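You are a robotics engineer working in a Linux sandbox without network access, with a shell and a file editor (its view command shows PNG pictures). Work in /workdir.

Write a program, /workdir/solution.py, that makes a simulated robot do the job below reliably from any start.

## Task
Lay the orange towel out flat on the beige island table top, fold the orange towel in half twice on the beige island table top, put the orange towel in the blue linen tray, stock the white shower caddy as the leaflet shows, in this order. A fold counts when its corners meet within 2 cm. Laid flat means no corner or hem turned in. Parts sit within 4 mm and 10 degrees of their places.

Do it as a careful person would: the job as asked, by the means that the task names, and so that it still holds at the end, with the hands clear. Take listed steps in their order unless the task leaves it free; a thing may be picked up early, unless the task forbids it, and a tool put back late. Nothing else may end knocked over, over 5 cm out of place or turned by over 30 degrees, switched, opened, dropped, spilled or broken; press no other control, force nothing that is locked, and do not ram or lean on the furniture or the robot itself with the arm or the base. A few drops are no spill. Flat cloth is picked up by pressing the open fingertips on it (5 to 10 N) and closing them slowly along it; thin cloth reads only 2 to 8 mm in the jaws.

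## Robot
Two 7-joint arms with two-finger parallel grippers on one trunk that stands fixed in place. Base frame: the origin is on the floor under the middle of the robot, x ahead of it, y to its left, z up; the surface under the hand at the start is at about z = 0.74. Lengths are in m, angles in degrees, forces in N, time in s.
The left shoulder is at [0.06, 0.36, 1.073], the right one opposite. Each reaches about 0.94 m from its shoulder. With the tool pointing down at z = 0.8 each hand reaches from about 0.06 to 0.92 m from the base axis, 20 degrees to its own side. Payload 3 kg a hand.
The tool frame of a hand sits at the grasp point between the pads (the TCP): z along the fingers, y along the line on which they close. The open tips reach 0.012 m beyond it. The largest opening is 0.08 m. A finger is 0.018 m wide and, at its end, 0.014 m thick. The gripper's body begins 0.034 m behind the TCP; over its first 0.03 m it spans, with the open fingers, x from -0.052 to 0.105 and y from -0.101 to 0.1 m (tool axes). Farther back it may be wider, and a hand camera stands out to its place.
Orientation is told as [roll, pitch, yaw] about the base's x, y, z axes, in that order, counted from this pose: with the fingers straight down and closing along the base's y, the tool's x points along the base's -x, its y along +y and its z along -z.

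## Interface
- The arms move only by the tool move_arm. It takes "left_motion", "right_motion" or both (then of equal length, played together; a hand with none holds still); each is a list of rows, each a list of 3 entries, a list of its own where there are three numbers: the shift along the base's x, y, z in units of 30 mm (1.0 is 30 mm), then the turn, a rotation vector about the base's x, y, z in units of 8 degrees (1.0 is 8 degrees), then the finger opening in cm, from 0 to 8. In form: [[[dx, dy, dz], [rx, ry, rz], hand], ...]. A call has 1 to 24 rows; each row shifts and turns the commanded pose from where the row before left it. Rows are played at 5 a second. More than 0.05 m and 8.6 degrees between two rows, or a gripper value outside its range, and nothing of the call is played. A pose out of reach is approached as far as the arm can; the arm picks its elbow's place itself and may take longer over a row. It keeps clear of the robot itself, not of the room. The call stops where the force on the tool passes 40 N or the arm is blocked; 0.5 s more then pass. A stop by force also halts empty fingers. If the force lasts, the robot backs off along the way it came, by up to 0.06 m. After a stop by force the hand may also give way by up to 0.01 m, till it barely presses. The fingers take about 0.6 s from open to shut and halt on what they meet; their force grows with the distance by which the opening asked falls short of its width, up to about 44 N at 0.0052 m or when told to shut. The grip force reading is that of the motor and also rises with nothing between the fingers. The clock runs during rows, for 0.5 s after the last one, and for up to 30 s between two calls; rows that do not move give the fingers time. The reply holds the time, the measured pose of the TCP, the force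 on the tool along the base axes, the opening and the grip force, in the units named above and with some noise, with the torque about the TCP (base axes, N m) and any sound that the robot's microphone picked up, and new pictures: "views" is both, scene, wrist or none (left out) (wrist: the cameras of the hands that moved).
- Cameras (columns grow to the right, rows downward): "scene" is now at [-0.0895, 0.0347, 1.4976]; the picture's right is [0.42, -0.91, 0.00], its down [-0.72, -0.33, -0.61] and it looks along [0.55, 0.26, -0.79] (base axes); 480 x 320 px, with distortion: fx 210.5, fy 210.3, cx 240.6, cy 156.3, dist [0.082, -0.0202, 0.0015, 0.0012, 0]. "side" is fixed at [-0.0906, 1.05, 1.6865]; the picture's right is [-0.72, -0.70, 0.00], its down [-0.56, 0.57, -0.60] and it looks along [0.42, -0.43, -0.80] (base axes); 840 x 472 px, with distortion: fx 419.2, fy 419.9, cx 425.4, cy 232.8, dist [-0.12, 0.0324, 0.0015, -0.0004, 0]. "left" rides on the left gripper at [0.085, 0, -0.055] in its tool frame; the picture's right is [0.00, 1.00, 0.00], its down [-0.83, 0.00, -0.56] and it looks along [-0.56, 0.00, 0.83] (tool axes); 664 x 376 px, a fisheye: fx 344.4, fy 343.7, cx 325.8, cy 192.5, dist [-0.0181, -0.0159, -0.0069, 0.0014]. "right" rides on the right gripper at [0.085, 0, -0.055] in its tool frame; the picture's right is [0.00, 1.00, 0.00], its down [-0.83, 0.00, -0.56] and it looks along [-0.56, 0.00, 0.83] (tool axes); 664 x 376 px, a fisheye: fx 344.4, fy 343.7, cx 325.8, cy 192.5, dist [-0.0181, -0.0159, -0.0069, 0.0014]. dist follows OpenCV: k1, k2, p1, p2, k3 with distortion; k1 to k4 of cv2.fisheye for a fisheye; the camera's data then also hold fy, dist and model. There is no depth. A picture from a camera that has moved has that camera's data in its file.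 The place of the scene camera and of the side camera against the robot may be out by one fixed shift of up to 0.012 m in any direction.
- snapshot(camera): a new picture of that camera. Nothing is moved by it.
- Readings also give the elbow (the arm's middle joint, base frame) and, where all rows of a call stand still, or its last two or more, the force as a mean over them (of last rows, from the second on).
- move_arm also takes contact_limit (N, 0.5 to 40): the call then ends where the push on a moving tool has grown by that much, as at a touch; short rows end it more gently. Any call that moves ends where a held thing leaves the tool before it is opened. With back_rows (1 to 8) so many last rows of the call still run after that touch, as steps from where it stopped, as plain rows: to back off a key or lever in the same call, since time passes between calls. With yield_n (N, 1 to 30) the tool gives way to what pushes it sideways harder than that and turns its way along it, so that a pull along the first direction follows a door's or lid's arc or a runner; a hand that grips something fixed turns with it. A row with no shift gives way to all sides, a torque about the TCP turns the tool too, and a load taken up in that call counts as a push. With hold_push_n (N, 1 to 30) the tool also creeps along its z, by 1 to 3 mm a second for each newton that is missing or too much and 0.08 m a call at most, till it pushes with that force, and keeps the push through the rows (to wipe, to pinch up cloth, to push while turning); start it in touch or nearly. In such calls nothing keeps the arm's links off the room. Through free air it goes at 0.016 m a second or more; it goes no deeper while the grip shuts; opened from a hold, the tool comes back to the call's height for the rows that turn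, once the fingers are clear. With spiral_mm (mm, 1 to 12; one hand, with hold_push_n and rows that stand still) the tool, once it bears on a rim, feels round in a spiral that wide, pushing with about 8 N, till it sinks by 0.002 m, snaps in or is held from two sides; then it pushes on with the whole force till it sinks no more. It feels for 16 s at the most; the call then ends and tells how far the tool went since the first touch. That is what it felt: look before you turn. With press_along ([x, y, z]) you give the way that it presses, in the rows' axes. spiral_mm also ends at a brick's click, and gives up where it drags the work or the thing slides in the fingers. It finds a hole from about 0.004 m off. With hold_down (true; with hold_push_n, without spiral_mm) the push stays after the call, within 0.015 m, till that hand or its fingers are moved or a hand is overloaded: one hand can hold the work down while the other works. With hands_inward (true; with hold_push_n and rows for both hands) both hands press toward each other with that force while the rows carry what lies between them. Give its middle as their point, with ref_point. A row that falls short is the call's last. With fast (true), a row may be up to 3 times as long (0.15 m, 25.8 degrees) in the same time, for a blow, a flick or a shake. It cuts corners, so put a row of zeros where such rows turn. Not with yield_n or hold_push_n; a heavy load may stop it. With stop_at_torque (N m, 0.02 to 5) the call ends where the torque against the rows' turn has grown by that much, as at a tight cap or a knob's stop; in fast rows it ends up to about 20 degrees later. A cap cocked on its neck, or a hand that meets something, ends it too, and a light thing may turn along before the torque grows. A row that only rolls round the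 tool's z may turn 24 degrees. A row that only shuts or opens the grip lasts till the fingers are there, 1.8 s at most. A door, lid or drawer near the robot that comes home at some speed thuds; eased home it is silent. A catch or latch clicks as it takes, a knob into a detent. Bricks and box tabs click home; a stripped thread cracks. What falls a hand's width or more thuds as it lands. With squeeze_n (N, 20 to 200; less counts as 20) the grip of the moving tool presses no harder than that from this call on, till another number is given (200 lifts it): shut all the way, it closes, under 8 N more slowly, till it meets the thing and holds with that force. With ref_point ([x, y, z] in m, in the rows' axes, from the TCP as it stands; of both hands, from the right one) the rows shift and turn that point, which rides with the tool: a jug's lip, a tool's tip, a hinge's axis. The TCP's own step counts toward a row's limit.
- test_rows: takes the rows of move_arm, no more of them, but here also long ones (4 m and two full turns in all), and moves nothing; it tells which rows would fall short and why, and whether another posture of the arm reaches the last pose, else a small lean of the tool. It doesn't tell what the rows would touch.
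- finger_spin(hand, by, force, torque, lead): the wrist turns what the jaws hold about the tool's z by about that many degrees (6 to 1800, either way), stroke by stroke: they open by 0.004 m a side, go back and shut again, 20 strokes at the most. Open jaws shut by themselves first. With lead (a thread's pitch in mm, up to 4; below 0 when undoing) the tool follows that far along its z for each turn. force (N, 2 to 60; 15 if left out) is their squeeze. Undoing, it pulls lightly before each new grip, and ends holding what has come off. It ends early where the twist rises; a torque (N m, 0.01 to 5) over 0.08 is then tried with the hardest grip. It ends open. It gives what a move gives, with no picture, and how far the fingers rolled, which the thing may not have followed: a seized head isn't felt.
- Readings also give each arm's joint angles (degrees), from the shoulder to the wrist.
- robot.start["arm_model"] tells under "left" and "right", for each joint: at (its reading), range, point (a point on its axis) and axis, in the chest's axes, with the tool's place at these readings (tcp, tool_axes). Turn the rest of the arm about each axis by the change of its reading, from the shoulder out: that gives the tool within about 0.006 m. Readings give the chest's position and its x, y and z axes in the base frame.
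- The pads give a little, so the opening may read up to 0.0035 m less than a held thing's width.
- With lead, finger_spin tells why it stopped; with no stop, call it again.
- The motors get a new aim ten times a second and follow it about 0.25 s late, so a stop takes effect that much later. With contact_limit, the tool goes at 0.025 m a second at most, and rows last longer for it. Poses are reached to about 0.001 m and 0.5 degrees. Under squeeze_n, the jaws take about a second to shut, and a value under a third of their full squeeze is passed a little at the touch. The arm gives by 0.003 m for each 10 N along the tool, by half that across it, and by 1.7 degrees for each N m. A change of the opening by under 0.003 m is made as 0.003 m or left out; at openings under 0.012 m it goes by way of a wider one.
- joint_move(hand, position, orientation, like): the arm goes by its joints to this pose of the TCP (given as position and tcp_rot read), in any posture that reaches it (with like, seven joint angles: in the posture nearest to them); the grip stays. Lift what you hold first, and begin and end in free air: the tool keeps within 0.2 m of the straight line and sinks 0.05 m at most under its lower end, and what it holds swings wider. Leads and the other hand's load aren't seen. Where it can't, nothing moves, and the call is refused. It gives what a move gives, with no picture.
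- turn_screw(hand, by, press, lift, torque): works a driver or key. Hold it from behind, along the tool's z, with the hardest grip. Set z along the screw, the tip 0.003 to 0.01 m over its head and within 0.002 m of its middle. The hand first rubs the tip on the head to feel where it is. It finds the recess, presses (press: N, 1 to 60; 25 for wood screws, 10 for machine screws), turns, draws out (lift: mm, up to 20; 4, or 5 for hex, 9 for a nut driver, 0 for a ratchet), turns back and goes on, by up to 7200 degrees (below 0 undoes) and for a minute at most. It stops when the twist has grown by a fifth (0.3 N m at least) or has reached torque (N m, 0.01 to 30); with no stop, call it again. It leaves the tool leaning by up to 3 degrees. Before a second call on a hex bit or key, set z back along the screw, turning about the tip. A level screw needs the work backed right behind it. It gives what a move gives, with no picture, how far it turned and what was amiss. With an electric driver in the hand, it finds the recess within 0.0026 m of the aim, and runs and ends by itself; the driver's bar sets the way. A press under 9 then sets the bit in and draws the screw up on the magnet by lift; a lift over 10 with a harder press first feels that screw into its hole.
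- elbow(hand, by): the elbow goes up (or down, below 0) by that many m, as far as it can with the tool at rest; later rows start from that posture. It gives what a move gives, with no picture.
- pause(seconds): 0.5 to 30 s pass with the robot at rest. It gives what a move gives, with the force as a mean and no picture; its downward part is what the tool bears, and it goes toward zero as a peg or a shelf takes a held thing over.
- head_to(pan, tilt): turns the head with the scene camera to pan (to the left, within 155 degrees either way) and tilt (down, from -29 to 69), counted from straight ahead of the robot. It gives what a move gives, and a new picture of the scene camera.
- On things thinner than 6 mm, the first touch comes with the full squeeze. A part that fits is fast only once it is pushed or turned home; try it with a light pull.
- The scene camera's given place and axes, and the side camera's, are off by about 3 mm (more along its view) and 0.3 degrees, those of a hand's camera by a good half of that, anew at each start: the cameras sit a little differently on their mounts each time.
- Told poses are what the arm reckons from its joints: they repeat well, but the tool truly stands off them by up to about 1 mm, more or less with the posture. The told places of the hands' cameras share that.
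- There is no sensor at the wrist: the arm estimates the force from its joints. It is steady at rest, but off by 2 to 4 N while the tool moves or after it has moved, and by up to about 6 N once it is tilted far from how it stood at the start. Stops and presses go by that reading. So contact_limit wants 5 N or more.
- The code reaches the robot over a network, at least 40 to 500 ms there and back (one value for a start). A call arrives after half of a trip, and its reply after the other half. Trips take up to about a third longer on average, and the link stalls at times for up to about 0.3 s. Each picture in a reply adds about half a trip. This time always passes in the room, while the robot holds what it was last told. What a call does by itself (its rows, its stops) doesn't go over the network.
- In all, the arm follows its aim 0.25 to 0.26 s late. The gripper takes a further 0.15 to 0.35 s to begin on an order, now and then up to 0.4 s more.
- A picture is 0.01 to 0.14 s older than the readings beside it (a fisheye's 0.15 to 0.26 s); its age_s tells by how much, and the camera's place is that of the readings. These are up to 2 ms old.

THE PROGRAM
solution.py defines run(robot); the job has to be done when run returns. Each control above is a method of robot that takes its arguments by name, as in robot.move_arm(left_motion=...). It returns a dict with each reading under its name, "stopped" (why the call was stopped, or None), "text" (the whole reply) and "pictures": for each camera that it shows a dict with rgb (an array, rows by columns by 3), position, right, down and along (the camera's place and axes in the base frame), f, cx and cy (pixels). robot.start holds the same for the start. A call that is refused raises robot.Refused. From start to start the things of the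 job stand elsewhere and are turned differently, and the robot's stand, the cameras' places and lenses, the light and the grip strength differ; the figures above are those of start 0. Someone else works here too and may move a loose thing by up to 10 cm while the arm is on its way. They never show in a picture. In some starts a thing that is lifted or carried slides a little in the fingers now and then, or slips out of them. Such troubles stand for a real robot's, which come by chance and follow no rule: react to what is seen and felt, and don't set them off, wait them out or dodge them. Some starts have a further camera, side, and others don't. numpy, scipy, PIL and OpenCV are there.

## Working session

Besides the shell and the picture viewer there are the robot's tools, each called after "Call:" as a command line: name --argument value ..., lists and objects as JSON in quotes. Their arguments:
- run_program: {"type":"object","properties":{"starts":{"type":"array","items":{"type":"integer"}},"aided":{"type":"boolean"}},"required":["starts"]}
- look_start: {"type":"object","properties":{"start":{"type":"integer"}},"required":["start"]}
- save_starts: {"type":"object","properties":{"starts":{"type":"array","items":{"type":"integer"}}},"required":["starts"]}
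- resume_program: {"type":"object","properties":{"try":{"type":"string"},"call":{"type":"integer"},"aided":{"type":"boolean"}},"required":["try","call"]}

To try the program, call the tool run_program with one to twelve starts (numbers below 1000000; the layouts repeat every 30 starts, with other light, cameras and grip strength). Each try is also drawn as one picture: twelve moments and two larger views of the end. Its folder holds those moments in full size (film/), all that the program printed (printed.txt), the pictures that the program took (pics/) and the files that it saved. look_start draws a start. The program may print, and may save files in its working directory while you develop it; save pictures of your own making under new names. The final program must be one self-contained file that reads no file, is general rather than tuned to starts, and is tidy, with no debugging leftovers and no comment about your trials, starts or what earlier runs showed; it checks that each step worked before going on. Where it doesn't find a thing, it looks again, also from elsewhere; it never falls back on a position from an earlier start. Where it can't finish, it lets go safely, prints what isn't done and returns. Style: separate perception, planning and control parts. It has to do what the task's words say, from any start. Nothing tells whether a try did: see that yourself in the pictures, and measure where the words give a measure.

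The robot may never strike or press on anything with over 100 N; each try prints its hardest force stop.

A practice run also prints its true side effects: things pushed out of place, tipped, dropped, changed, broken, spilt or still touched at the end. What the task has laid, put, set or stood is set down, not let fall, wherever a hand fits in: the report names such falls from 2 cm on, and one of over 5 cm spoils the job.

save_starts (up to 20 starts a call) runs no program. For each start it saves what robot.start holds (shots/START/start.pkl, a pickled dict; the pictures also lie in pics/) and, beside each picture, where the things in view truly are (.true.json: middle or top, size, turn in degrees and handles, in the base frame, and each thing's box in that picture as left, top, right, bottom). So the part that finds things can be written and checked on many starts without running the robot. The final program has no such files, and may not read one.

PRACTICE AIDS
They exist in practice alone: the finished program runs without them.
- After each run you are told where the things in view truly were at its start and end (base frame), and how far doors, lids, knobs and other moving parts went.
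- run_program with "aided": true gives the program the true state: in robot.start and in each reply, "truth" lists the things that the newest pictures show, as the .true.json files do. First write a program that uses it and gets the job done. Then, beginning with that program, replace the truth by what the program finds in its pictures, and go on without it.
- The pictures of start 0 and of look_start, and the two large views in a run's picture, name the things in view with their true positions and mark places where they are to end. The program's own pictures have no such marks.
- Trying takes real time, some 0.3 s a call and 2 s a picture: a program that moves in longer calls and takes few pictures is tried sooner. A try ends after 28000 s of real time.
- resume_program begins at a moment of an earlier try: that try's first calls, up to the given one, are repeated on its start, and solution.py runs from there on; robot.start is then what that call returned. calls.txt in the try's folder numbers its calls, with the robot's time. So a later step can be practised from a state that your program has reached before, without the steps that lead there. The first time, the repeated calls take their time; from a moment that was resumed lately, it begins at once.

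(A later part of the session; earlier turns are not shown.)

```bash
cd /workdir; wc -l src/*.py; cat src/e_towel.py
```

```text
   250 src/a_head.py
   639 src/b_see.py
   214 src/c_plan.py
   252 src/c_stock.py
   162 src/d_arms.py
   387 src/e_towel.py
   242 src/f_caddy.py
    19 src/g_run.py
    87 src/z_dev.py
  2252 total
class TowelWork:
    """Laying the towel flat, folding it and putting it in the tray."""

    LAYER = 0.004
    GRIP_ASIDE = -0.025  # the folded stack is held nearer to its open side, so that its corners are held too
    TRAIL_SKEW = -6  # held off its middle, it trails askew by this much
    PINCHES = {1: (0.055, 8), 2: (0.051, 18)}  # by layers: the opening and the push in N
    GENTLE = (0.048, 5)  # takes only the top layer of several

    def __init__(self, arms, table):
        self.arms, self.table, self.spot = arms, table, table.spot
        self.tried = []  # where the towel has been picked up before

    def do(self):
        """Lay the towel flat, fold it twice and put it in the tray; where a step fails, begin again."""
        for attempt in range(7):
            sheet = self.lay_flat(folded=attempt > 0)
            try:
                half = self.turn_quarter(self.fold(sheet, layers=1, aside=0.0))
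                return self.put_in_tray(self.fold(half, layers=2, aside=-0.015))
            except Trouble as trouble:
                print(f"Beginning again with the towel: {trouble}")
        self.gather()
        raise Trouble("the towel could not be folded and put in the tray")

    # ---- Small skills --------------------------------------------------------------------------------

    def look(self, near, distance=0.48, z=TABLE_Z + 0.004):
        """The towel's outline from above, by the hand that gets the steeper view."""
        arms = self.arms
        for hand in INWARD:
            if arms.is_wound(hand):
                arms.unwind(hand, self.table.rest(hand))
        for _ in range(3):
            poses = {hand: viewpoint(hand, at_height(near, z), 90 * side, distance) for hand, side in INWARD.items()}
            handicap = {LEFT: float(near[1] < self.table.lane - 0.12), RIGHT: 0.1}
            hand = min(poses, key=lambda either: INWARD[either] * poses[either][1][1, 2] + handicap[either])
            if norm((arms.place(OTHER[hand]) - poses[hand][0])[:2]) < 0.25:
                arms.travel({OTHER[hand]: self.table.rest(OTHER[hand])}, grip=OPEN, within=0.1)
            arms.travel({hand: poses[hand], OTHER[hand]: self.table.rest(OTHER[hand])}, grip=OPEN, within=0.1)
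            outline = Outline(arms.look(hand), "orange", z)
            if not outline.hidden.any() or norm((outline.middle - near)[:2]) < 0.04:
                break
            near = outline.middle
        return outline

    def find(self):
        """The towel's outline, wherever on the table it lies."""
        for near in (self.spot(0.24, 0.02, 0), self.table.tray.middle, self.spot(0.2, 0.3, 0), self.spot(0.5, -0.1, 0)):
            try:
                return self.look(near)
            except Trouble as trouble:
                print(f"Looking for the towel elsewhere: {trouble}")
        raise Trouble("the towel is not to be seen")

    def pinch(self, poses, layers=1, gently=False):
        """Press the open fingertips on the cloth and close them along it, till they hold all its layers."""
        arms, hands, (opening, push) = self.arms, list(poses), self.GENTLE if gently else self.PINCHES[layers]
        poses = {hand: (at_height(place, self.pressing_height(layers)), rotation) for hand, (place, rotation) in poses.items()}
        arms.travel({hand: raised(pose, 0.06) for hand, pose in poses.items()}, height=0.88, grip=opening, within=0.012)
        for attempt in range(4 - layers):
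            arms.move({hand: raised(pose, 0.025) for hand, pose in poses.items()}, grip=opening, within=0.015)
            arms.move(poses, contact_limit=12)
            jolted = arms.fingers(hands, [opening] * (2 + layers) + [SHUT] * 2, hold_push_n=push + 3 * attempt)
            if not jolted and self.has_layers(hands, layers, 0.0012 if layers == 1 else 0.0004 - 0.0014 * attempt):
                return
            arms.fingers(hands, [SHUT, opening, opening], hold_push_n=push)
            opening += 0.003
        arms.move({hand: raised(arms.pose(hand), 0.05) for hand in hands})
        raise Trouble("the fingers did not get hold of the cloth")

    def pressing_height(self, layers):
        return TABLE_Z + 0.0135 + layers * 0.0046

    def has_layers(self, hands, layers, slack):
        """Whether the hands hold cloth, the right one all layers; under the left one a crease joins them."""
        return all(self.arms.opening(hand) > (layers if hand == RIGHT else 1) * self.LAYER - max(slack, 0.0012 * (hand == LEFT))
                   for hand in hands)

    def check_layers(self, hands, layers):
        if not self.has_layers(hands, layers, 0.0018):
            raise Trouble("a layer of the towel slipped out of the fingers")

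    def pinch_corner(self, hand, corner, gently=False):
        """Pinch a corner, turned from its bisector as far as it takes to keep clear of the other hand."""
        for change in (0, 20, -20, 40, -40):
            grasp = corner_grasp(hand, corner, change)
            way_down = [raised(grasp, height) for height in (0.16, 0.13, 0.1, 0.07, 0.04, 0.01)]
            if self.table.has_room(grasp) and self.arms.reaches(hand, way_down):
                return self.pinch({hand: grasp}, gently=gently)
        raise Trouble(f"the {hand} hand cannot get at the corner")

    def release(self, hands, openings=(0.04,)):
        self.arms.fingers(hands, openings)
        self.arms.move({hand: raised(self.arms.pose(hand), 0.08) for hand in hands}, within=0.05)

    def stretch(self, goal, expected):
        """Move the hands apart till the cloth is taut, doubting a stop short of the expected distance; returns the distance."""
        for _ in range(2):
            self.arms.move(goal, contact_limit=5, within=0.05)
            if self.arms.gap() > expected:
                break
        return self.arms.gap()

    def slide(self, start, end, yaw, turn_by=0.0, layers=1):
        """Press the open fingertips on the cloth and take it along over the table."""
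        arms = self.arms
        start, end = (at_height(place, self.pressing_height(layers)) for place in (start, end))
        hand = min(INWARD, key=lambda either: strain(either, (end, tool())) + 0.01 * (either == RIGHT))
        yaw = min(yaw, yaw - 180, yaw + 180, key=lambda either: abs(either + turn_by / 2 - middle_yaw(hand, end)))
        first = (start, tool(yaw) if turn_by else pressing(hand, end, yaw, 0)[1])
        arms.travel({hand: raised(first, 0.06), OTHER[hand]: self.table.rest(OTHER[hand])}, height=0.88, grip=OPEN)
        arms.follow(hand, raised(first, 0.012), first)
        arms.fingers([hand], [OPEN] * 3, hold_push_n=7)
        arms.follow(hand, (at_height(end, arms.place(hand)[2]), turn(turn_by * Z) @ first[1]), step=0.01, hold_push_n=7)
        arms.follow(hand, raised(arms.pose(hand), 0.08), within=0.05)

    def gather(self):
        """Lay whatever cloth the hands hold down in the lane, and let go."""
        arms = self.arms
        hands = [hand for hand in INWARD if arms.holds(hand)][:1 if arms.gap() < 0.19 else 2]
        for hand in INWARD:
            if hand not in hands:
                arms.fingers([hand], [OPEN])
                arms.unwind(hand, self.table.rest(hand))
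        if any(arms.place(hand)[2] > TABLE_Z + 0.04 for hand in hands):
            def goal(ahead, z):
                middle = self.spot(ahead, 0, z)
                return apart(middle, 0.2) if len(hands) == 2 else {hands[0]: eased(hands[0], middle, 90 * INWARD[hands[0]])}

            arms.move({hand: raised(arms.pose(hand), max(0.0, 1.0 - arms.place(hand)[2])) for hand in hands},
                      goal(0.25, 1.25), goal(0.3, 1.15), goal(0.12, 0.80), within=0.1)
        if hands:
            self.release(hands)

    # ---- Laying it flat ------------------------------------------------------------------------------

    def lay_flat(self, folded):
        """Draw the towel up over the table's edge by a short hem till it lies flat; returns its rectangle.

        Where it comes out with a far corner tucked in, it is taken by its near hem and trailed toward
        the robot, which lays out the far hem, clean and ready to be drawn once more.
        """
        outline = None
        for attempt in range(14):
            try:
                if not outline:
                    self.gather()
                    outline = self.find()
                sheet, near_hem = flat_sheet(outline), short_hem(outline, 0, self.table)
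                if sheet:
                    return sheet
                if near_hem and outline.area > 0.65 * TOWEL_LENGTH * TOWEL_WIDTH:
                    self.take_corners(near_hem, -45)
                    self.take_corners(self.lay_toward_robot(), 45)
                    self.draw_over_edge(45)
                else:
                    self.take_short_hem(self.take_diagonal(self.take_hold(outline, folded and attempt == 0)))
                    self.draw_over_edge((45, 0))
                outline = self.pull_in()
            except Trouble as trouble:
                print(f"Laying the towel flat, once more: {trouble}")
                outline = None
        self.gather()
        raise Trouble("the towel could not be laid flat")

    def take_hold(self, outline, folded):
        """Pinch the towel by a corner with one hand; returns that hand."""
        top = folded and top_corner(outline, self.table)
        holder, corner = (RIGHT, top) if top else first_hold(outline, self.table, self.tried[-3:])
        self.tried.append(corner.tip)
        self.arms.travel({OTHER[holder]: self.table.rest(OTHER[holder])})
        self.pinch_corner(holder, corner, gently=bool(top))
        return holder

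    def take_diagonal(self, holder):
        """Pass the towel from hand to hand by its lowest corner, till they hold a diagonal; returns its length."""
        arms = self.arms
        for _ in range(4):
            length = self.take_lowest_corner(holder)
            arms.move({hand: raised(arms.pose(hand), 0.04 if hand == holder else 0.12) for hand in INWARD}, within=0.1)
            if length > 0.48:
                return length
            if arms.gap() > 0.17:
                arms.move(apart(self.spot(0.16, -0.05 * INWARD[holder], 1.27), 0.2), within=0.05)
            arms.fingers([holder], [OPEN] * 2)
            arms.follow(holder, (arms.place(holder) - Y * INWARD[holder] * 0.06, arms.pose(holder)[1]), self.table.rest(holder), within=0.1)
            holder = OTHER[holder]
        raise Trouble("the towel does not come to hang by a corner")

    def take_lowest_corner(self, holder):
        """Trail the hanging towel's end on the table and pinch it; returns how far down it hung."""
        arms, spot, taker, away = self.arms, self.spot, OTHER[holder], -INWARD[holder]
        yaw, aside = -90 * away, min(-0.015 - 0.095 * away, SHOULDERS[LEFT][1] - self.table.lane)
        if arms.place(holder)[2] < 1.0:
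            arms.follow(holder, raised(arms.pose(holder), 0.06))
        arms.move({holder: eased(holder, spot(0.2, -0.03, max(1.0, arms.place(holder)[2])), lean_and_yaw(holder, arms.pose(holder))[1]),
                   taker: arms.pose(taker)},
                  {holder: eased(holder, spot(0.16, aside, 1.33), yaw), taker: viewpoint(taker, spot(0.16, aside, 0.92), -yaw, 0.42, 75)},
                  within=0.06)
        arms.wait(holder, 4)
        length = hanging_length(arms.look(taker), arms.place(holder))
        held = spot(0.16, aside + (0.16 + 0.38 * length) * away, TABLE_Z + max(0.12, length - 0.18))
        arms.follow(holder, eased(holder, spot(0.16, aside, TABLE_Z + length + 0.03), yaw), eased(holder, held, yaw), step=0.03)
        view = arms.look_from(taker, viewpoint(taker, spot(0.16, aside + 0.06 * away, TABLE_Z), -yaw, 0.31, 20))
        tails = [corner for corner in Outline(view, "orange", TABLE_Z + 0.005).corners()
                 if (held - corner.tip)[1] * away > 0.08 and self.table.is_free(corner.tip)]
        if not tails:
            raise Trouble("the trailing corner does not show")
        self.pinch_corner(taker, min(tails, key=lambda corner: corner.tip[1] * away + 0.0008 * corner.flaw))
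        return length

    def take_short_hem(self, length):
        """Lay the stretched diagonal down so that the free corners spread out, and take the one next to the right hand's."""
        arms, spot = self.arms, self.spot

        def diagonal(ahead, z, size, aside=-0.27, yaw=90):
            end = spot(ahead, aside, z)
            return {RIGHT: eased(RIGHT, end, yaw), LEFT: eased(LEFT, end + turn(20 * X) @ Y * size, -90)}

        arms.move(diagonal(0.30, 1.03, length - 0.08, -0.25))
        size = self.stretch(diagonal(0.30, 1.02, length + 0.06, -0.32), 0.49) - 0.02
        if size < 0.45:
            raise Trouble("the hands do not hold the two ends of a diagonal")
        arms.move(diagonal(0.39, 0.97, size), diagonal(0.38, 0.92, size), diagonal(0.28, 0.81, size),
                  diagonal(0.15, 0.80, size, yaw=60), step=0.03, within=0.05)
        held = arms.place(RIGHT)
        arms.follow(LEFT, eased(LEFT, spot(0.12, 0.18, 0.90), -90), eased(LEFT, spot(0.10, 0.15, 0.84), -90))
        self.release([LEFT], [0.06])
        view = arms.look_from(LEFT, viewpoint(LEFT, spot(0.27, -0.05, TABLE_Z), -90, 0.34, 20), grip=OPEN)
        flaps = [corner for corner in Outline(view, "orange", TABLE_Z + 0.004).corners() if self.table.is_free(corner.tip)
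                 and corner.tip[0] > held[0] + 0.07 and abs(norm((corner.tip - held)[:2]) - 0.25) < 0.055]
        if not flaps:
            raise Trouble("the corner next to the held one does not show")
        self.pinch_corner(LEFT, max(flaps, key=lambda corner: corner.tip[0] - 0.002 * corner.flaw))
        arms.move({LEFT: raised(arms.pose(LEFT), 0.05), RIGHT: (held + Z * 0.05, turn(12 * X) @ arms.pose(RIGHT)[1])},
                  apart(spot(0.22, -0.14, 0.95), 0.22, 25), apart(spot(0.2, -0.09, 1.1), 0.19, 30), within=0.05)

    def take_corners(self, hem, splay):
        arms = self.arms
        self.pinch({hand: corner_grasp(hand, corner) for hand, corner in hem.items()})
        arms.move({hand: raised(arms.pose(hand), 0.05) for hand in hem},
                  apart(self.spot(0.18, 0, 1.0), arms.gap() - 0.02, splay), within=0.05)

    def hang(self, splay):
        """Let the towel hang from the hem between the hands, and pull that hem taut; returns the hands' distance."""
        self.arms.move(apart(self.spot(0.18, 0, 1.27), 0.19, splay), within=0.05)
        self.arms.wait(LEFT, 3)
        gap = self.stretch(apart(self.spot(0.18, 0, 1.27), 0.32, splay), 0.2) - 0.006
        if gap > 0.29:
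            raise Trouble("the hands do not hold the two ends of a short hem")
        return gap

    def lay_toward_robot(self):
        """Trail the free hem over the table, so that it lies straight and in reach of both hands; returns its corners."""
        splay = -30
        gap = self.hang(splay)
        self.arms.move(apart(self.spot(0.42, 0, 1.23), gap, splay), within=0.1)
        self.arms.move(*(apart(self.spot(ahead, 0, z), gap, splay) for ahead, z in
                         ((0.34, 1.185), (0.12, 1.12), (0.04, 1.0), (0.03, 0.88), (0.06, 0.79))), step=0.03, within=0.05)
        self.release(list(INWARD))
        hem = short_hem(self.look(self.spot(0.16, 0, 0)), 180, self.table)
        if not hem:
            raise Trouble("the far hem does not lie straight")
        return hem

    def draw_over_edge(self, splay):
        """Hang the towel before the table and draw it up over the front edge, which smooths it."""
        arms, spot, gap = self.arms, self.spot, self.hang(splay)
        arms.move(apart(spot(-0.04, 0, 1.27), gap, splay), step=0.03)
        arms.wait(LEFT, 3)
        farthest = max(ahead for ahead in np.arange(0.2, 0.44, 0.01)
                       if all(pose[1][2, 2] < -0.99 for pose in apart(spot(ahead, 0, 0.765), gap, splay).values()))
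        arc = [spot(radius * np.cos(np.radians(angle)), 0, TABLE_Z + radius * np.sin(np.radians(angle)))
               for angle, radius in ((95, 0.32), (70, 0.29), (45, 0.28), (22, 0.28))]
        arms.move(*(apart(middle, gap, splay) for middle in (*arc, spot(farthest - 0.03, 0, 0.78), spot(farthest, 0, 0.76))), step=0.03)
        arms.fingers(list(INWARD), [SHUT] * 2, hold_push_n=4)
        arms.move({hand: (arms.place(hand) - Y * side * 0.004, arms.pose(hand)[1]) for hand, side in INWARD.items()},
                  grip=0.055, step=0.002, hold_push_n=4)
        self.release(list(INWARD), [0.055])

    def pull_in(self):
        """Slide the towel on till none of it hangs over the front edge; returns its outline."""
        edge, lane = self.table.edge, self.table.lane
        reach = max(x for x in np.arange(0.4, 1.0, 0.01) for hand in INWARD
                    if not strain(hand, (np.array([x, lane, 0.755]), tool(0, -20))))
        for _ in range(4):
            outline = self.look(self.spot(0.24, 0, 0))
            far = np.percentile(outline.points[:, 0], 88)
            if outline.points[:, 0].min() > edge or far > edge + TOWEL_LENGTH + 0.03:
                break
            shift = max(0.012, edge + TOWEL_LENGTH + 0.012 - far)
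            x = min(far - 0.05, reach - shift)
            across = outline.points[np.abs(outline.points[:, 0] - x) < 0.02, 1]
            self.slide(np.array([x, (across.min() + across.max()) / 2, 0]), np.array([x + shift, lane, 0]), 0)
        return outline

    # ---- Folding it ----------------------------------------------------------------------------------

    def fold(self, sheet, layers, aside):
        """Pinch up the middle line, let both halves hang before the table and draw them up over its edge."""
        arms, spot, hands = self.arms, self.spot, list(INWARD)
        half, gap = sheet.size[0] / 2, max(0.178, sheet.size[1] - 0.056)
        middle = sheet.middle
        self.pinch(along_crease(at_height(middle, 0.76), gap, yaw=sheet.yaw), layers)
        gap = arms.gap() - 0.001
        top, low, pitch = TABLE_Z + half + 0.04, 0.828, 50

        def crease(ahead, z, angle):
            return along_crease(spot(ahead, aside, z), gap, angle)

        arms.move(along_crease(at_height(middle, 0.85), gap, yaw=sheet.yaw), crease(middle[0] - self.table.edge, top, 0),
                  crease(0.07, top, 30), step=0.03)
        self.check_layers(hands, layers)
        arms.move(crease(-0.03, top, pitch), crease(-0.03, low + 0.01, pitch), step=0.035)
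        arms.move(*(crease(ahead, low, pitch) for ahead in np.linspace(0.015, half + 0.02, 4)), step=0.02)
        self.check_layers(hands, layers)
        arms.move(crease(half + 0.06, 0.785, 20), crease(half + 0.085, 0.768 + 0.004 * layers, 10), step=0.03)
        arms.fingers(hands, [0.03])
        ahead = half + (0.125 if layers == 1 else 0.085)
        arms.move(crease(ahead, 0.775 + 0.004 * layers, 10), crease(ahead, 0.86, 10), step=0.02, within=0.05)
        size = (half + 0.0125 * (layers - 1), sheet.size[1] + 0.003)
        return self.measure(spot(half / 2 + 0.085, aside, 0), size, 2 * layers)

    def turn_quarter(self, sheet):
        """Turn the once folded towel so that its hems point to the tray."""
        place = self.spot(0.24, 0.02, 0)
        self.slide(sheet.middle, place, sheet.yaw - 90, 96 - sheet.yaw, layers=2)
        return self.measure(place, (TOWEL_WIDTH - 0.005, TOWEL_LENGTH / 2 + 0.002), layers=2)

    def measure(self, near, size, layers, slack=0.008):
        outline = self.look(near, 0.38, TABLE_Z + self.LAYER * (layers / 2 + 0.5))
        sheet = folded_sheet(outline, np.array(size), slack, 0.0125 if layers == 2 else 0.025)
        if layers == 4 and not 0.0062 < overhang(outline.view, sheet) < 0.0147:
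            raise Trouble("the four corners lie too far apart")
        return sheet

    # ---- Putting it away -----------------------------------------------------------------------------

    def put_in_tray(self, stack):
        """Take the stack by the end at which its corners meet, and trail it into the tray lengthwise."""
        arms, place = self.arms, stack.middle + Y * 0.06
        self.slide(stack.middle, place, 90, layers=4)
        arms.travel({LEFT: self.table.rest(LEFT)})
        tray = survey_table(arms, [self.table.tray.middle[:2]]).tray
        toe, outward = self.take_end(self.measure(place, stack.size, layers=4))
        width, way = arms.opening(RIGHT), tray.yaw + self.TRAIL_SKEW

        def in_tray(ahead, z, opening=width):
            return by_toe(at_height(tray.middle + toward(way) * ahead + toward(way + 90) * self.GRIP_ASIDE, z), way, 0, opening)

        arms.follow(RIGHT, *(by_toe(at_height(toe - toward(outward) * back, z), outward, 18, width)
                             for back, z in ((0, 0.79), (0.02, 0.87), (0.02, 0.95), (0, 1.0))), step=0.025, within=0.05)
        arms.follow(RIGHT, in_tray(-0.13, 1.0), step=0.03)
        arms.wait(RIGHT, 3)
        self.check_layers([RIGHT], 3.5)
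        arms.follow(RIGHT, *(in_tray(ahead, z) for ahead, z in ((-0.13, 0.96), (-0.12, 0.935), (-0.06, 0.89), (0.0, 0.83),
                                                               (0.035, 0.79), (0.05, 0.767))), step=0.015)
        openings = np.linspace(0.02, OPEN, 7)  # the rear fingertip stands still, so that the end unrolls
        arms.grip_along(RIGHT, [in_tray(0.05, 0.767, opening) for opening in openings], list(openings))
        self.release([RIGHT], [OPEN])
        stack = self.measure(tray.middle, stack.size[::-1], layers=6, slack=0.012)
        if Solid(tray.middle, (*TRAY_SIZE / 2, 1), tray.rotation).distance(stack.corners).max() > 0:
            raise Trouble("the towel hangs over the tray's rim")

    def take_end(self, stack):
        """Hold the stack down with one fingertip and sweep its end up against it with the other; returns where and which way."""
        arms = self.arms
        toe = at_height(stack.middle + stack.rotation @ (self.GRIP_ASIDE, 0.068 - stack.size[1] / 2, 0), TABLE_Z + 0.017)
        outward = stack.yaw - 90
        first = by_toe(toe, outward, 10, OPEN)
        arms.travel({LEFT: self.table.rest(LEFT)})
        arms.travel({RIGHT: raised(first, 0.05)}, height=0.88, grip=OPEN, within=0.012)
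        arms.follow(RIGHT, raised(first, 0.015))
        arms.follow(RIGHT, first, contact_limit=12)
        arms.fingers([RIGHT], [OPEN] * 4, hold_push_n=10)
        toe = toe + arms.place(RIGHT) - first[0]
        for _ in range(4):
            openings = [*np.arange(0.018, arms.opening(RIGHT) - 0.002, 0.00443)[::-1], 0.018]
            sweep = [by_toe(toe, outward, np.interp(opening, (0.035, OPEN), (18, 10)), opening) for opening in openings]
            if not arms.grip_along(RIGHT, sweep + sweep[-1:], [*openings[:-1], SHUT, SHUT], hold_push_n=10):
                break
        if arms.opening(RIGHT) > 0.025 or not self.has_layers([RIGHT], 4, 0.0022):
            raise Trouble("the fingers did not get hold of all the layers")
        return toe, outward
```

```bash
cd /workdir; cat src/f_caddy.py src/g_run.py; cat dev/full2.py; nproc; free -g
```

```text
class CaddyWork:
    """Stocking the caddy, and before that clearing the towel's lane of its items."""

    # Where the camera looks to survey the table: how far ahead, how far aside, and at which yaw.
    SURVEY = ((0.2, 0.1, -90), (0.13, 0.45, -125), (0.17, 0.33, -65), (0.13, 0.27, -10), (0.13, 0.52, 5), (0.17, 0.45, 65))

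    def __init__(self, arms, table):
        self.arms, self.table = arms, table
        self.stock, self.way_back, self.surveys, self.is_calibrated = None, None, 0, False

    def clear_lane(self):
        """Move the items that lie in the towel's way to the far side of the board."""
        self.work_off(lambda: self.stock.in_lane(), lambda item: self.stock.steps_out_of_lane(item), 10)

    def do(self):
        """Seat the items in the leaflet's order."""
        self.work_off(lambda: [item for item in ITEMS if item not in self.stock.seated],
                      lambda item: self.stock.steps_to_seat(item), 30)

    def work_off(self, waiting, steps_for, most):
        """Handle the waiting items till a fresh survey shows none; after a trouble, look at everything anew."""
        known, failure = False, "the table could not be surveyed"
        for _ in range(most):
            try:
                if not known or not waiting():
                    self.let_go()
                    self.survey()
                    known = True
                    if not waiting():
                        return
                item = waiting()[0]
                failure = f"the {item.name} is not where it should be"
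                if item not in self.stock.loose:
                    raise Trouble(f"the {item.name} is not to be seen")
                self.transfer(steps_for(item))
            except Trouble as trouble:
                print(f"Looking at the items anew: {trouble}")
                known = False
        self.let_go()
        raise Trouble(failure)

    # ---- Looking -------------------------------------------------------------------------------------

    def look(self):
        self.arms.wait(LEFT, 1)
        return self.arms.look(LEFT)

    def survey(self):
        """Find the caddy, its board, the free table and the items, each time from other sides."""
        arms, spot, seated = self.arms, self.table.spot, self.stock.seated if self.stock else []
        arms.travel({RIGHT: self.table.rest(RIGHT)}, grip=OPEN, within=0.1)
        swing, self.surveys = (0, 15, -15)[self.surveys % 3], self.surveys + 1
        poses = [viewpoint(LEFT, spot(ahead, aside, BOARD_Z + 0.02), yaw + swing, 0.31, 30) for ahead, aside, yaw in self.SURVEY]
        if arms.is_wound(LEFT):
            arms.unwind(LEFT, poses[0])
        views = [arms.look_from(LEFT, pose, grip=OPEN) for pose in poses]
        low, high = spot(-0.03, -0.15, 0), spot(0.5, 0.8, 0)
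        caddy = self.locate_caddy(views, spot_caddy(views, low, high), seated)
        self.stock = stock = Stock(self.table, caddy, find_board(views, caddy), find_heap(views, low, high),
                                   free_spots(views, low, high))
        for item in ITEMS:
            self.note_pocket(item, pose_in_pocket(item, caddy, views, stock.things()), 0.004)
        sought = [item for item in ITEMS if item not in stock.poses()]
        stock.loose |= find_items(sought, views, low, high, caddy, stock.board, stock.things())
        self.table.things = stock.things()

    def locate_caddy(self, views, caddy, seated):
        """The caddy's exact pose.  The first time, close views of it also tell how the camera sits on its mount."""
        arms = self.arms
        yaws = (70,) if self.is_calibrated else (70, 0, -60)
        views += [arms.look_from(LEFT, viewpoint(LEFT, caddy[0], yaw, 0.19, 20), height=0.89) for yaw in yaws]
        hiding = [solid for item in seated for solid in item.solids(seat(item, caddy))]
        fit = fit_caddy(caddy, views, hiding, arms.mounts[LEFT], calibrate=not self.is_calibrated)
        if fit is None:
            raise Trouble("the caddy's pockets do not show")
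        caddy, arms.mounts[LEFT] = fit
        self.is_calibrated = True
        return caddy

    def check_scene(self, view, item, load=()):
        """Make sure that the other things near the hand still stand where they stood; the hand's load may hide them."""
        for other, pose in self.stock.loose.items():
            near = norm((pose[0] - self.arms.place(LEFT))[:2]) < 0.2
            if other is not item and near and has_left(other, pose, view, [*self.stock.things(other), *load]):
                raise Trouble(f"the {other.name} is no longer where it was")

    def check_caddy(self, view, hiding):
        stock = self.stock
        fit = fit_caddy(stock.caddy, [view], hiding, self.arms.mounts[LEFT])
        if fit:
            stock.caddy = fit[0]
        elif rims_in_sight(view, stock.caddy, hiding) > 45:
            raise Trouble("the caddy is no longer where it was")

    def note_pocket(self, item, pose, within):
        """Count an item that is seen in its pocket as seated if it sits home, else as loose."""
        if is_home(item, pose, self.stock.caddy, within):
            self.stock.seated.append(item)
        elif pose is not None:
            self.stock.loose[item] = pose

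    # ---- Handling ------------------------------------------------------------------------------------

    def go_over(self, pose, points, but=None, **options):
        """Go to a pose by the lowest clear way; the points are those of the hand and its load."""
        if self.arms.is_wound(LEFT) and norm((self.arms.place(LEFT) - pose[0])[:2]) > 0.06:
            self.arms.unwind(LEFT, eased(LEFT, self.table.spot(0.2, 0.35, 1.02), 0), 1.02)
        path = [self.arms.pose(LEFT)]
        for goal in filter(None, (detour(path[0], pose), pose)):
            path += self.stock.way_over(path[-1], goal, points, but)
        self.arms.follow(LEFT, *path[1:], pose, within=0.01, **options)

    def is_above(self, pose):
        place, rotation = self.arms.pose(LEFT)
        return norm((place - pose[0])[:2]) < 0.006 and norm(turn_between(rotation, pose[1])) < 5

    def in_reach(self, transfers):
        """The first of the transfers that the arm would get through."""
        for transfer in transfers[:5]:
            stops = [raised(pose, height) for pose in (transfer.pick, transfer.drop) for height in (0.08, 0, 0.08)]
            if self.arms.reaches(LEFT, stops):
                return transfer
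        return None

    def transfer(self, steps):
        """Carry out the first of the planned steps that is in reach."""
        if self.arms.is_wound(LEFT):
            self.arms.unwind(LEFT, eased(LEFT, self.table.spot(0.2, 0.35, 0.97), 0))
        for transfers in steps:
            transfer = self.in_reach(transfers)
            if transfer:
                transfer = self.approach(transfer, [each.grasp for each in transfers[:40]])
                self.pick(transfer)
                return self.set_down(transfer)
        raise Trouble("the hand has no room to take the item")

    def approach(self, transfer, shortlist):
        """Measure the item from the side and from above the grasp; returns the transfer for where it truly is."""
        arms, stock, item = self.arms, self.stock, transfer.item
        yaw = lean_and_yaw(LEFT, transfer.pick)[1]
        self.go_over(stock.lookout(item, stock.loose[item], yaw + np.array((-90, -60, 60, 90))), hand_points(OPEN), grip=OPEN)
        views = [self.look()]
        for _ in range(3):
            top = carried(item.skin, stock.loose[item])[:, 2].max()
            self.go_over(raised(transfer.pick, top + 0.04 - transfer.pick[0][2]), hand_points(OPEN), grip=transfer.opening)
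            views.append(self.look())
            self.check_scene(views[-1], item)
            pose = refine_item(item, stock.loose[item], views, stock.things(item))
            if pose is None:
                raise Trouble(f"the {item.name} is not where it was")
            stock.loose[item] = pose
            same = stock.transfers(item, transfer.goals, transfer.cost + 3, [transfer.grasp], transfer.pick[1])
            transfer = same[0] if same else self.in_reach(stock.transfers(item, transfer.goals, among=shortlist))
            if transfer is None:
                break
            if self.is_above(transfer.pick) and arms.grips[LEFT] == transfer.opening:
                return transfer
        raise Trouble(f"the hand has no room to take the {item.name}")

    def pick(self, transfer):
        arms, item, pose = self.arms, transfer.item, transfer.pick
        self.way_back = pose
        arms.follow(LEFT, (at_height(pose[0], arms.place(LEFT)[2] - 0.008), pose[1]))
        if arms.follow(LEFT, pose, step=0.005, contact_limit=7) and arms.place(LEFT)[2] > pose[0][2] + 0.002:
            raise Trouble(f"the hand touched something on its way to the {item.name}")
        arms.fingers([LEFT], [SHUT] * 2)
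        if abs(arms.opening(LEFT) + 0.001 - transfer.grasp.width) > 0.004:
            arms.fingers([LEFT], [transfer.opening] * 2)
            raise Trouble(f"the fingers did not close on the {item.name}")

    def set_down(self, transfer):
        """Carry the item over its goal, see how it sits in the fingers, lower it and let go."""
        arms, stock, (_, item, grasp, _, _, pose, goals) = self.arms, self.stock, transfer
        to_seat = caddy_solid(stock.caddy).distance(at_height(goals[0].pose[0], CADDY_TOP_Z)) < 0.01
        del stock.loose[item]
        for _ in range(6):
            load = carried(item.skin, inverse(grasp.pose))
            hover = raised(pose, (CADDY_TOP_Z if to_seat else TABLE_Z) + 0.02 - carried(load, pose)[:, 2].min())
            self.go_over(hover, np.vstack([hand_points(grasp.width), load]), step=0.035)
            view = self.look()
            held = held_pose(item, compose(arms.pose(LEFT), inverse(grasp.pose)), arms.pose(LEFT), view)
            if held is None:
                raise Trouble(f"the {item.name} has shifted in the fingers")
            grasp = grasp._replace(pose=compose(inverse(held), arms.pose(LEFT)))
            if to_seat:
                self.check_caddy(view, stock.things()[1:] + item.solids(held))
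                goals = stock.seats(item)
            self.check_scene(view, item, item.solids(held))
            pose = best_pose(item, grasp, goals, DROP_PLAY, stock.obstacles(), present=arms.pose(LEFT)[1])[1]
            if pose is None:
                raise Trouble(f"the {item.name} sits too badly in the fingers")
            if self.is_above(pose) and (self.insert if to_seat else self.stand)(item, grasp, pose):
                return
        raise Trouble(f"the {item.name} could not be set down in its place")

    def stand(self, item, grasp, pose):
        arms = self.arms
        arms.follow(LEFT, raised(pose, 0.008), raised(pose, 0.005), raised(pose, 0.002), pose, raised(pose, -0.001),
                    step=0.005, contact_limit=7)
        place, rotation = compose(arms.pose(LEFT), inverse(grasp.pose))
        self.stock.loose[item] = resting(item, place, levelled(item, rotation), TABLE_Z)
        self.release(grasp.width + PICK_PLAY)
        return True

    def insert(self, item, grasp, pose):
        """Lower the item into its pocket, feeling round for it if it lands on the rim; returns whether it went in."""
        arms, stock = self.arms, self.stock
        depth = CADDY_TOP_Z - carried(item.skin, compose(pose, inverse(grasp.pose)))[:, 2].min()
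        if item.round:
            poses = [raised(pose, depth + height) for height in (0.008, 0.004, 0.002, 0, -0.002, -0.004)] + [pose]
        else:
            poses = way_in(item, grasp, pose)
        arms.follow(LEFT, poses[0])
        arms.follow(LEFT, poses[1], step=0.004, contact_limit=7)
        early = np.clip(arms.place(LEFT)[2] - poses[1][0][2], 0, 0.005)
        arms.follow(LEFT, *(raised(each, early) for each in poses[2:-1]), poses[-1], step=0.004, contact_limit=7)
        if arms.place(LEFT)[2] > pose[0][2] + depth - 0.008:
            arms.fingers([LEFT], [SHUT] * 3, hold_push_n=5, spiral_mm=4, press_along=[0, 0, -1])
        if arms.place(LEFT)[2] > pose[0][2] + depth - 0.008 or norm(turn_between(arms.pose(LEFT)[1], pose[1])) > 5:
            arms.follow(LEFT, raised(arms.pose(LEFT), depth + 0.01), step=0.02)
            return False
        self.release(grasp.width + DROP_PLAY)
        self.note_pocket(item, pose_in_pocket(item, stock.caddy, [self.look()], stock.things()) or seat(item, stock.caddy), 0.009)
        return True

    def release(self, opening):
        self.arms.fingers([LEFT], [opening] * 2)
        self.arms.follow(LEFT, raised(self.arms.pose(LEFT), 0.06), step=0.02)

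    def let_go(self):
        """Set down on the bare table whatever the hand holds, the way up that it rested before."""
        arms = self.arms
        if not (arms.holds(LEFT) and self.way_back):
            return arms.follow(LEFT, raised(arms.pose(LEFT), max(0.0, 0.92 - arms.place(LEFT)[2])), within=0.1)
        place, (picked, rotation) = at_height(self.stock.free_spot(None), TABLE_Z + 0.015), self.way_back
        pose = min(((place, turn(angle * Z) @ rotation) for angle in range(0, 360, 30)), key=effort)
        arms.unwind(LEFT, raised(pose, 0.27), 1.02)
        arms.follow(LEFT, raised(pose, picked[2] + 0.03 - place[2]))
        arms.follow(LEFT, pose, step=0.004, contact_limit=6)
        return self.release(min(OPEN, arms.opening(LEFT) + 0.02))


# ======================================================================================================
# The job
# ======================================================================================================

def run(robot):
    """Do the job; print whatever part of it is left undone."""
    arms = Arms(robot)
    try:
        table = survey_table(arms)
    except Trouble as trouble:
        print(f"Nothing is done: {trouble}")
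        return
    towel, caddy = TowelWork(arms, table), CaddyWork(arms, table)
    for step in (caddy.clear_lane, towel.do, caddy.do):
        try:
            step()
        except Trouble as trouble:
            print(f"Not done: {trouble}")
    arms.withdraw({hand: table.rest(hand) for hand in INWARD})
_look = TowelWork.look
def look(self, *a, **k):
    o = _look(self, *a, **k); rect(o); print('CORNERS', [(c.tip[:2].round(3).tolist(), round(c.inward), round(c.flaw)) for c in o.corners()]); return o
TowelWork.look = look
class Enough(Exception): pass
LIMIT=[1e9]
_mv = Arms.move
def mv(self, *a, **k):
    if SPY[0].last['time'] > LIMIT[0]: LIMIT[0] = 1e9; raise Enough()
    return _mv(self, *a, **k)
Arms.move = mv
_do = TowelWork.do
def tdo(self):
    LIMIT[0] = 860
    try: return _do(self)
    except Enough:
        self.gather(); raise Trouble('GUARD towel')
TowelWork.do = tdo
_cdo = CaddyWork.do
def cdo(self):
    LIMIT[0] = 1200
    try: return _cdo(self)
    except Enough: raise Trouble('GUARD caddy')
CaddyWork.do = cdo
2
               total        used        free      shared  buff/cache   available
Mem:               3           0           3           0           0           3
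Swap:              0           0           0
```

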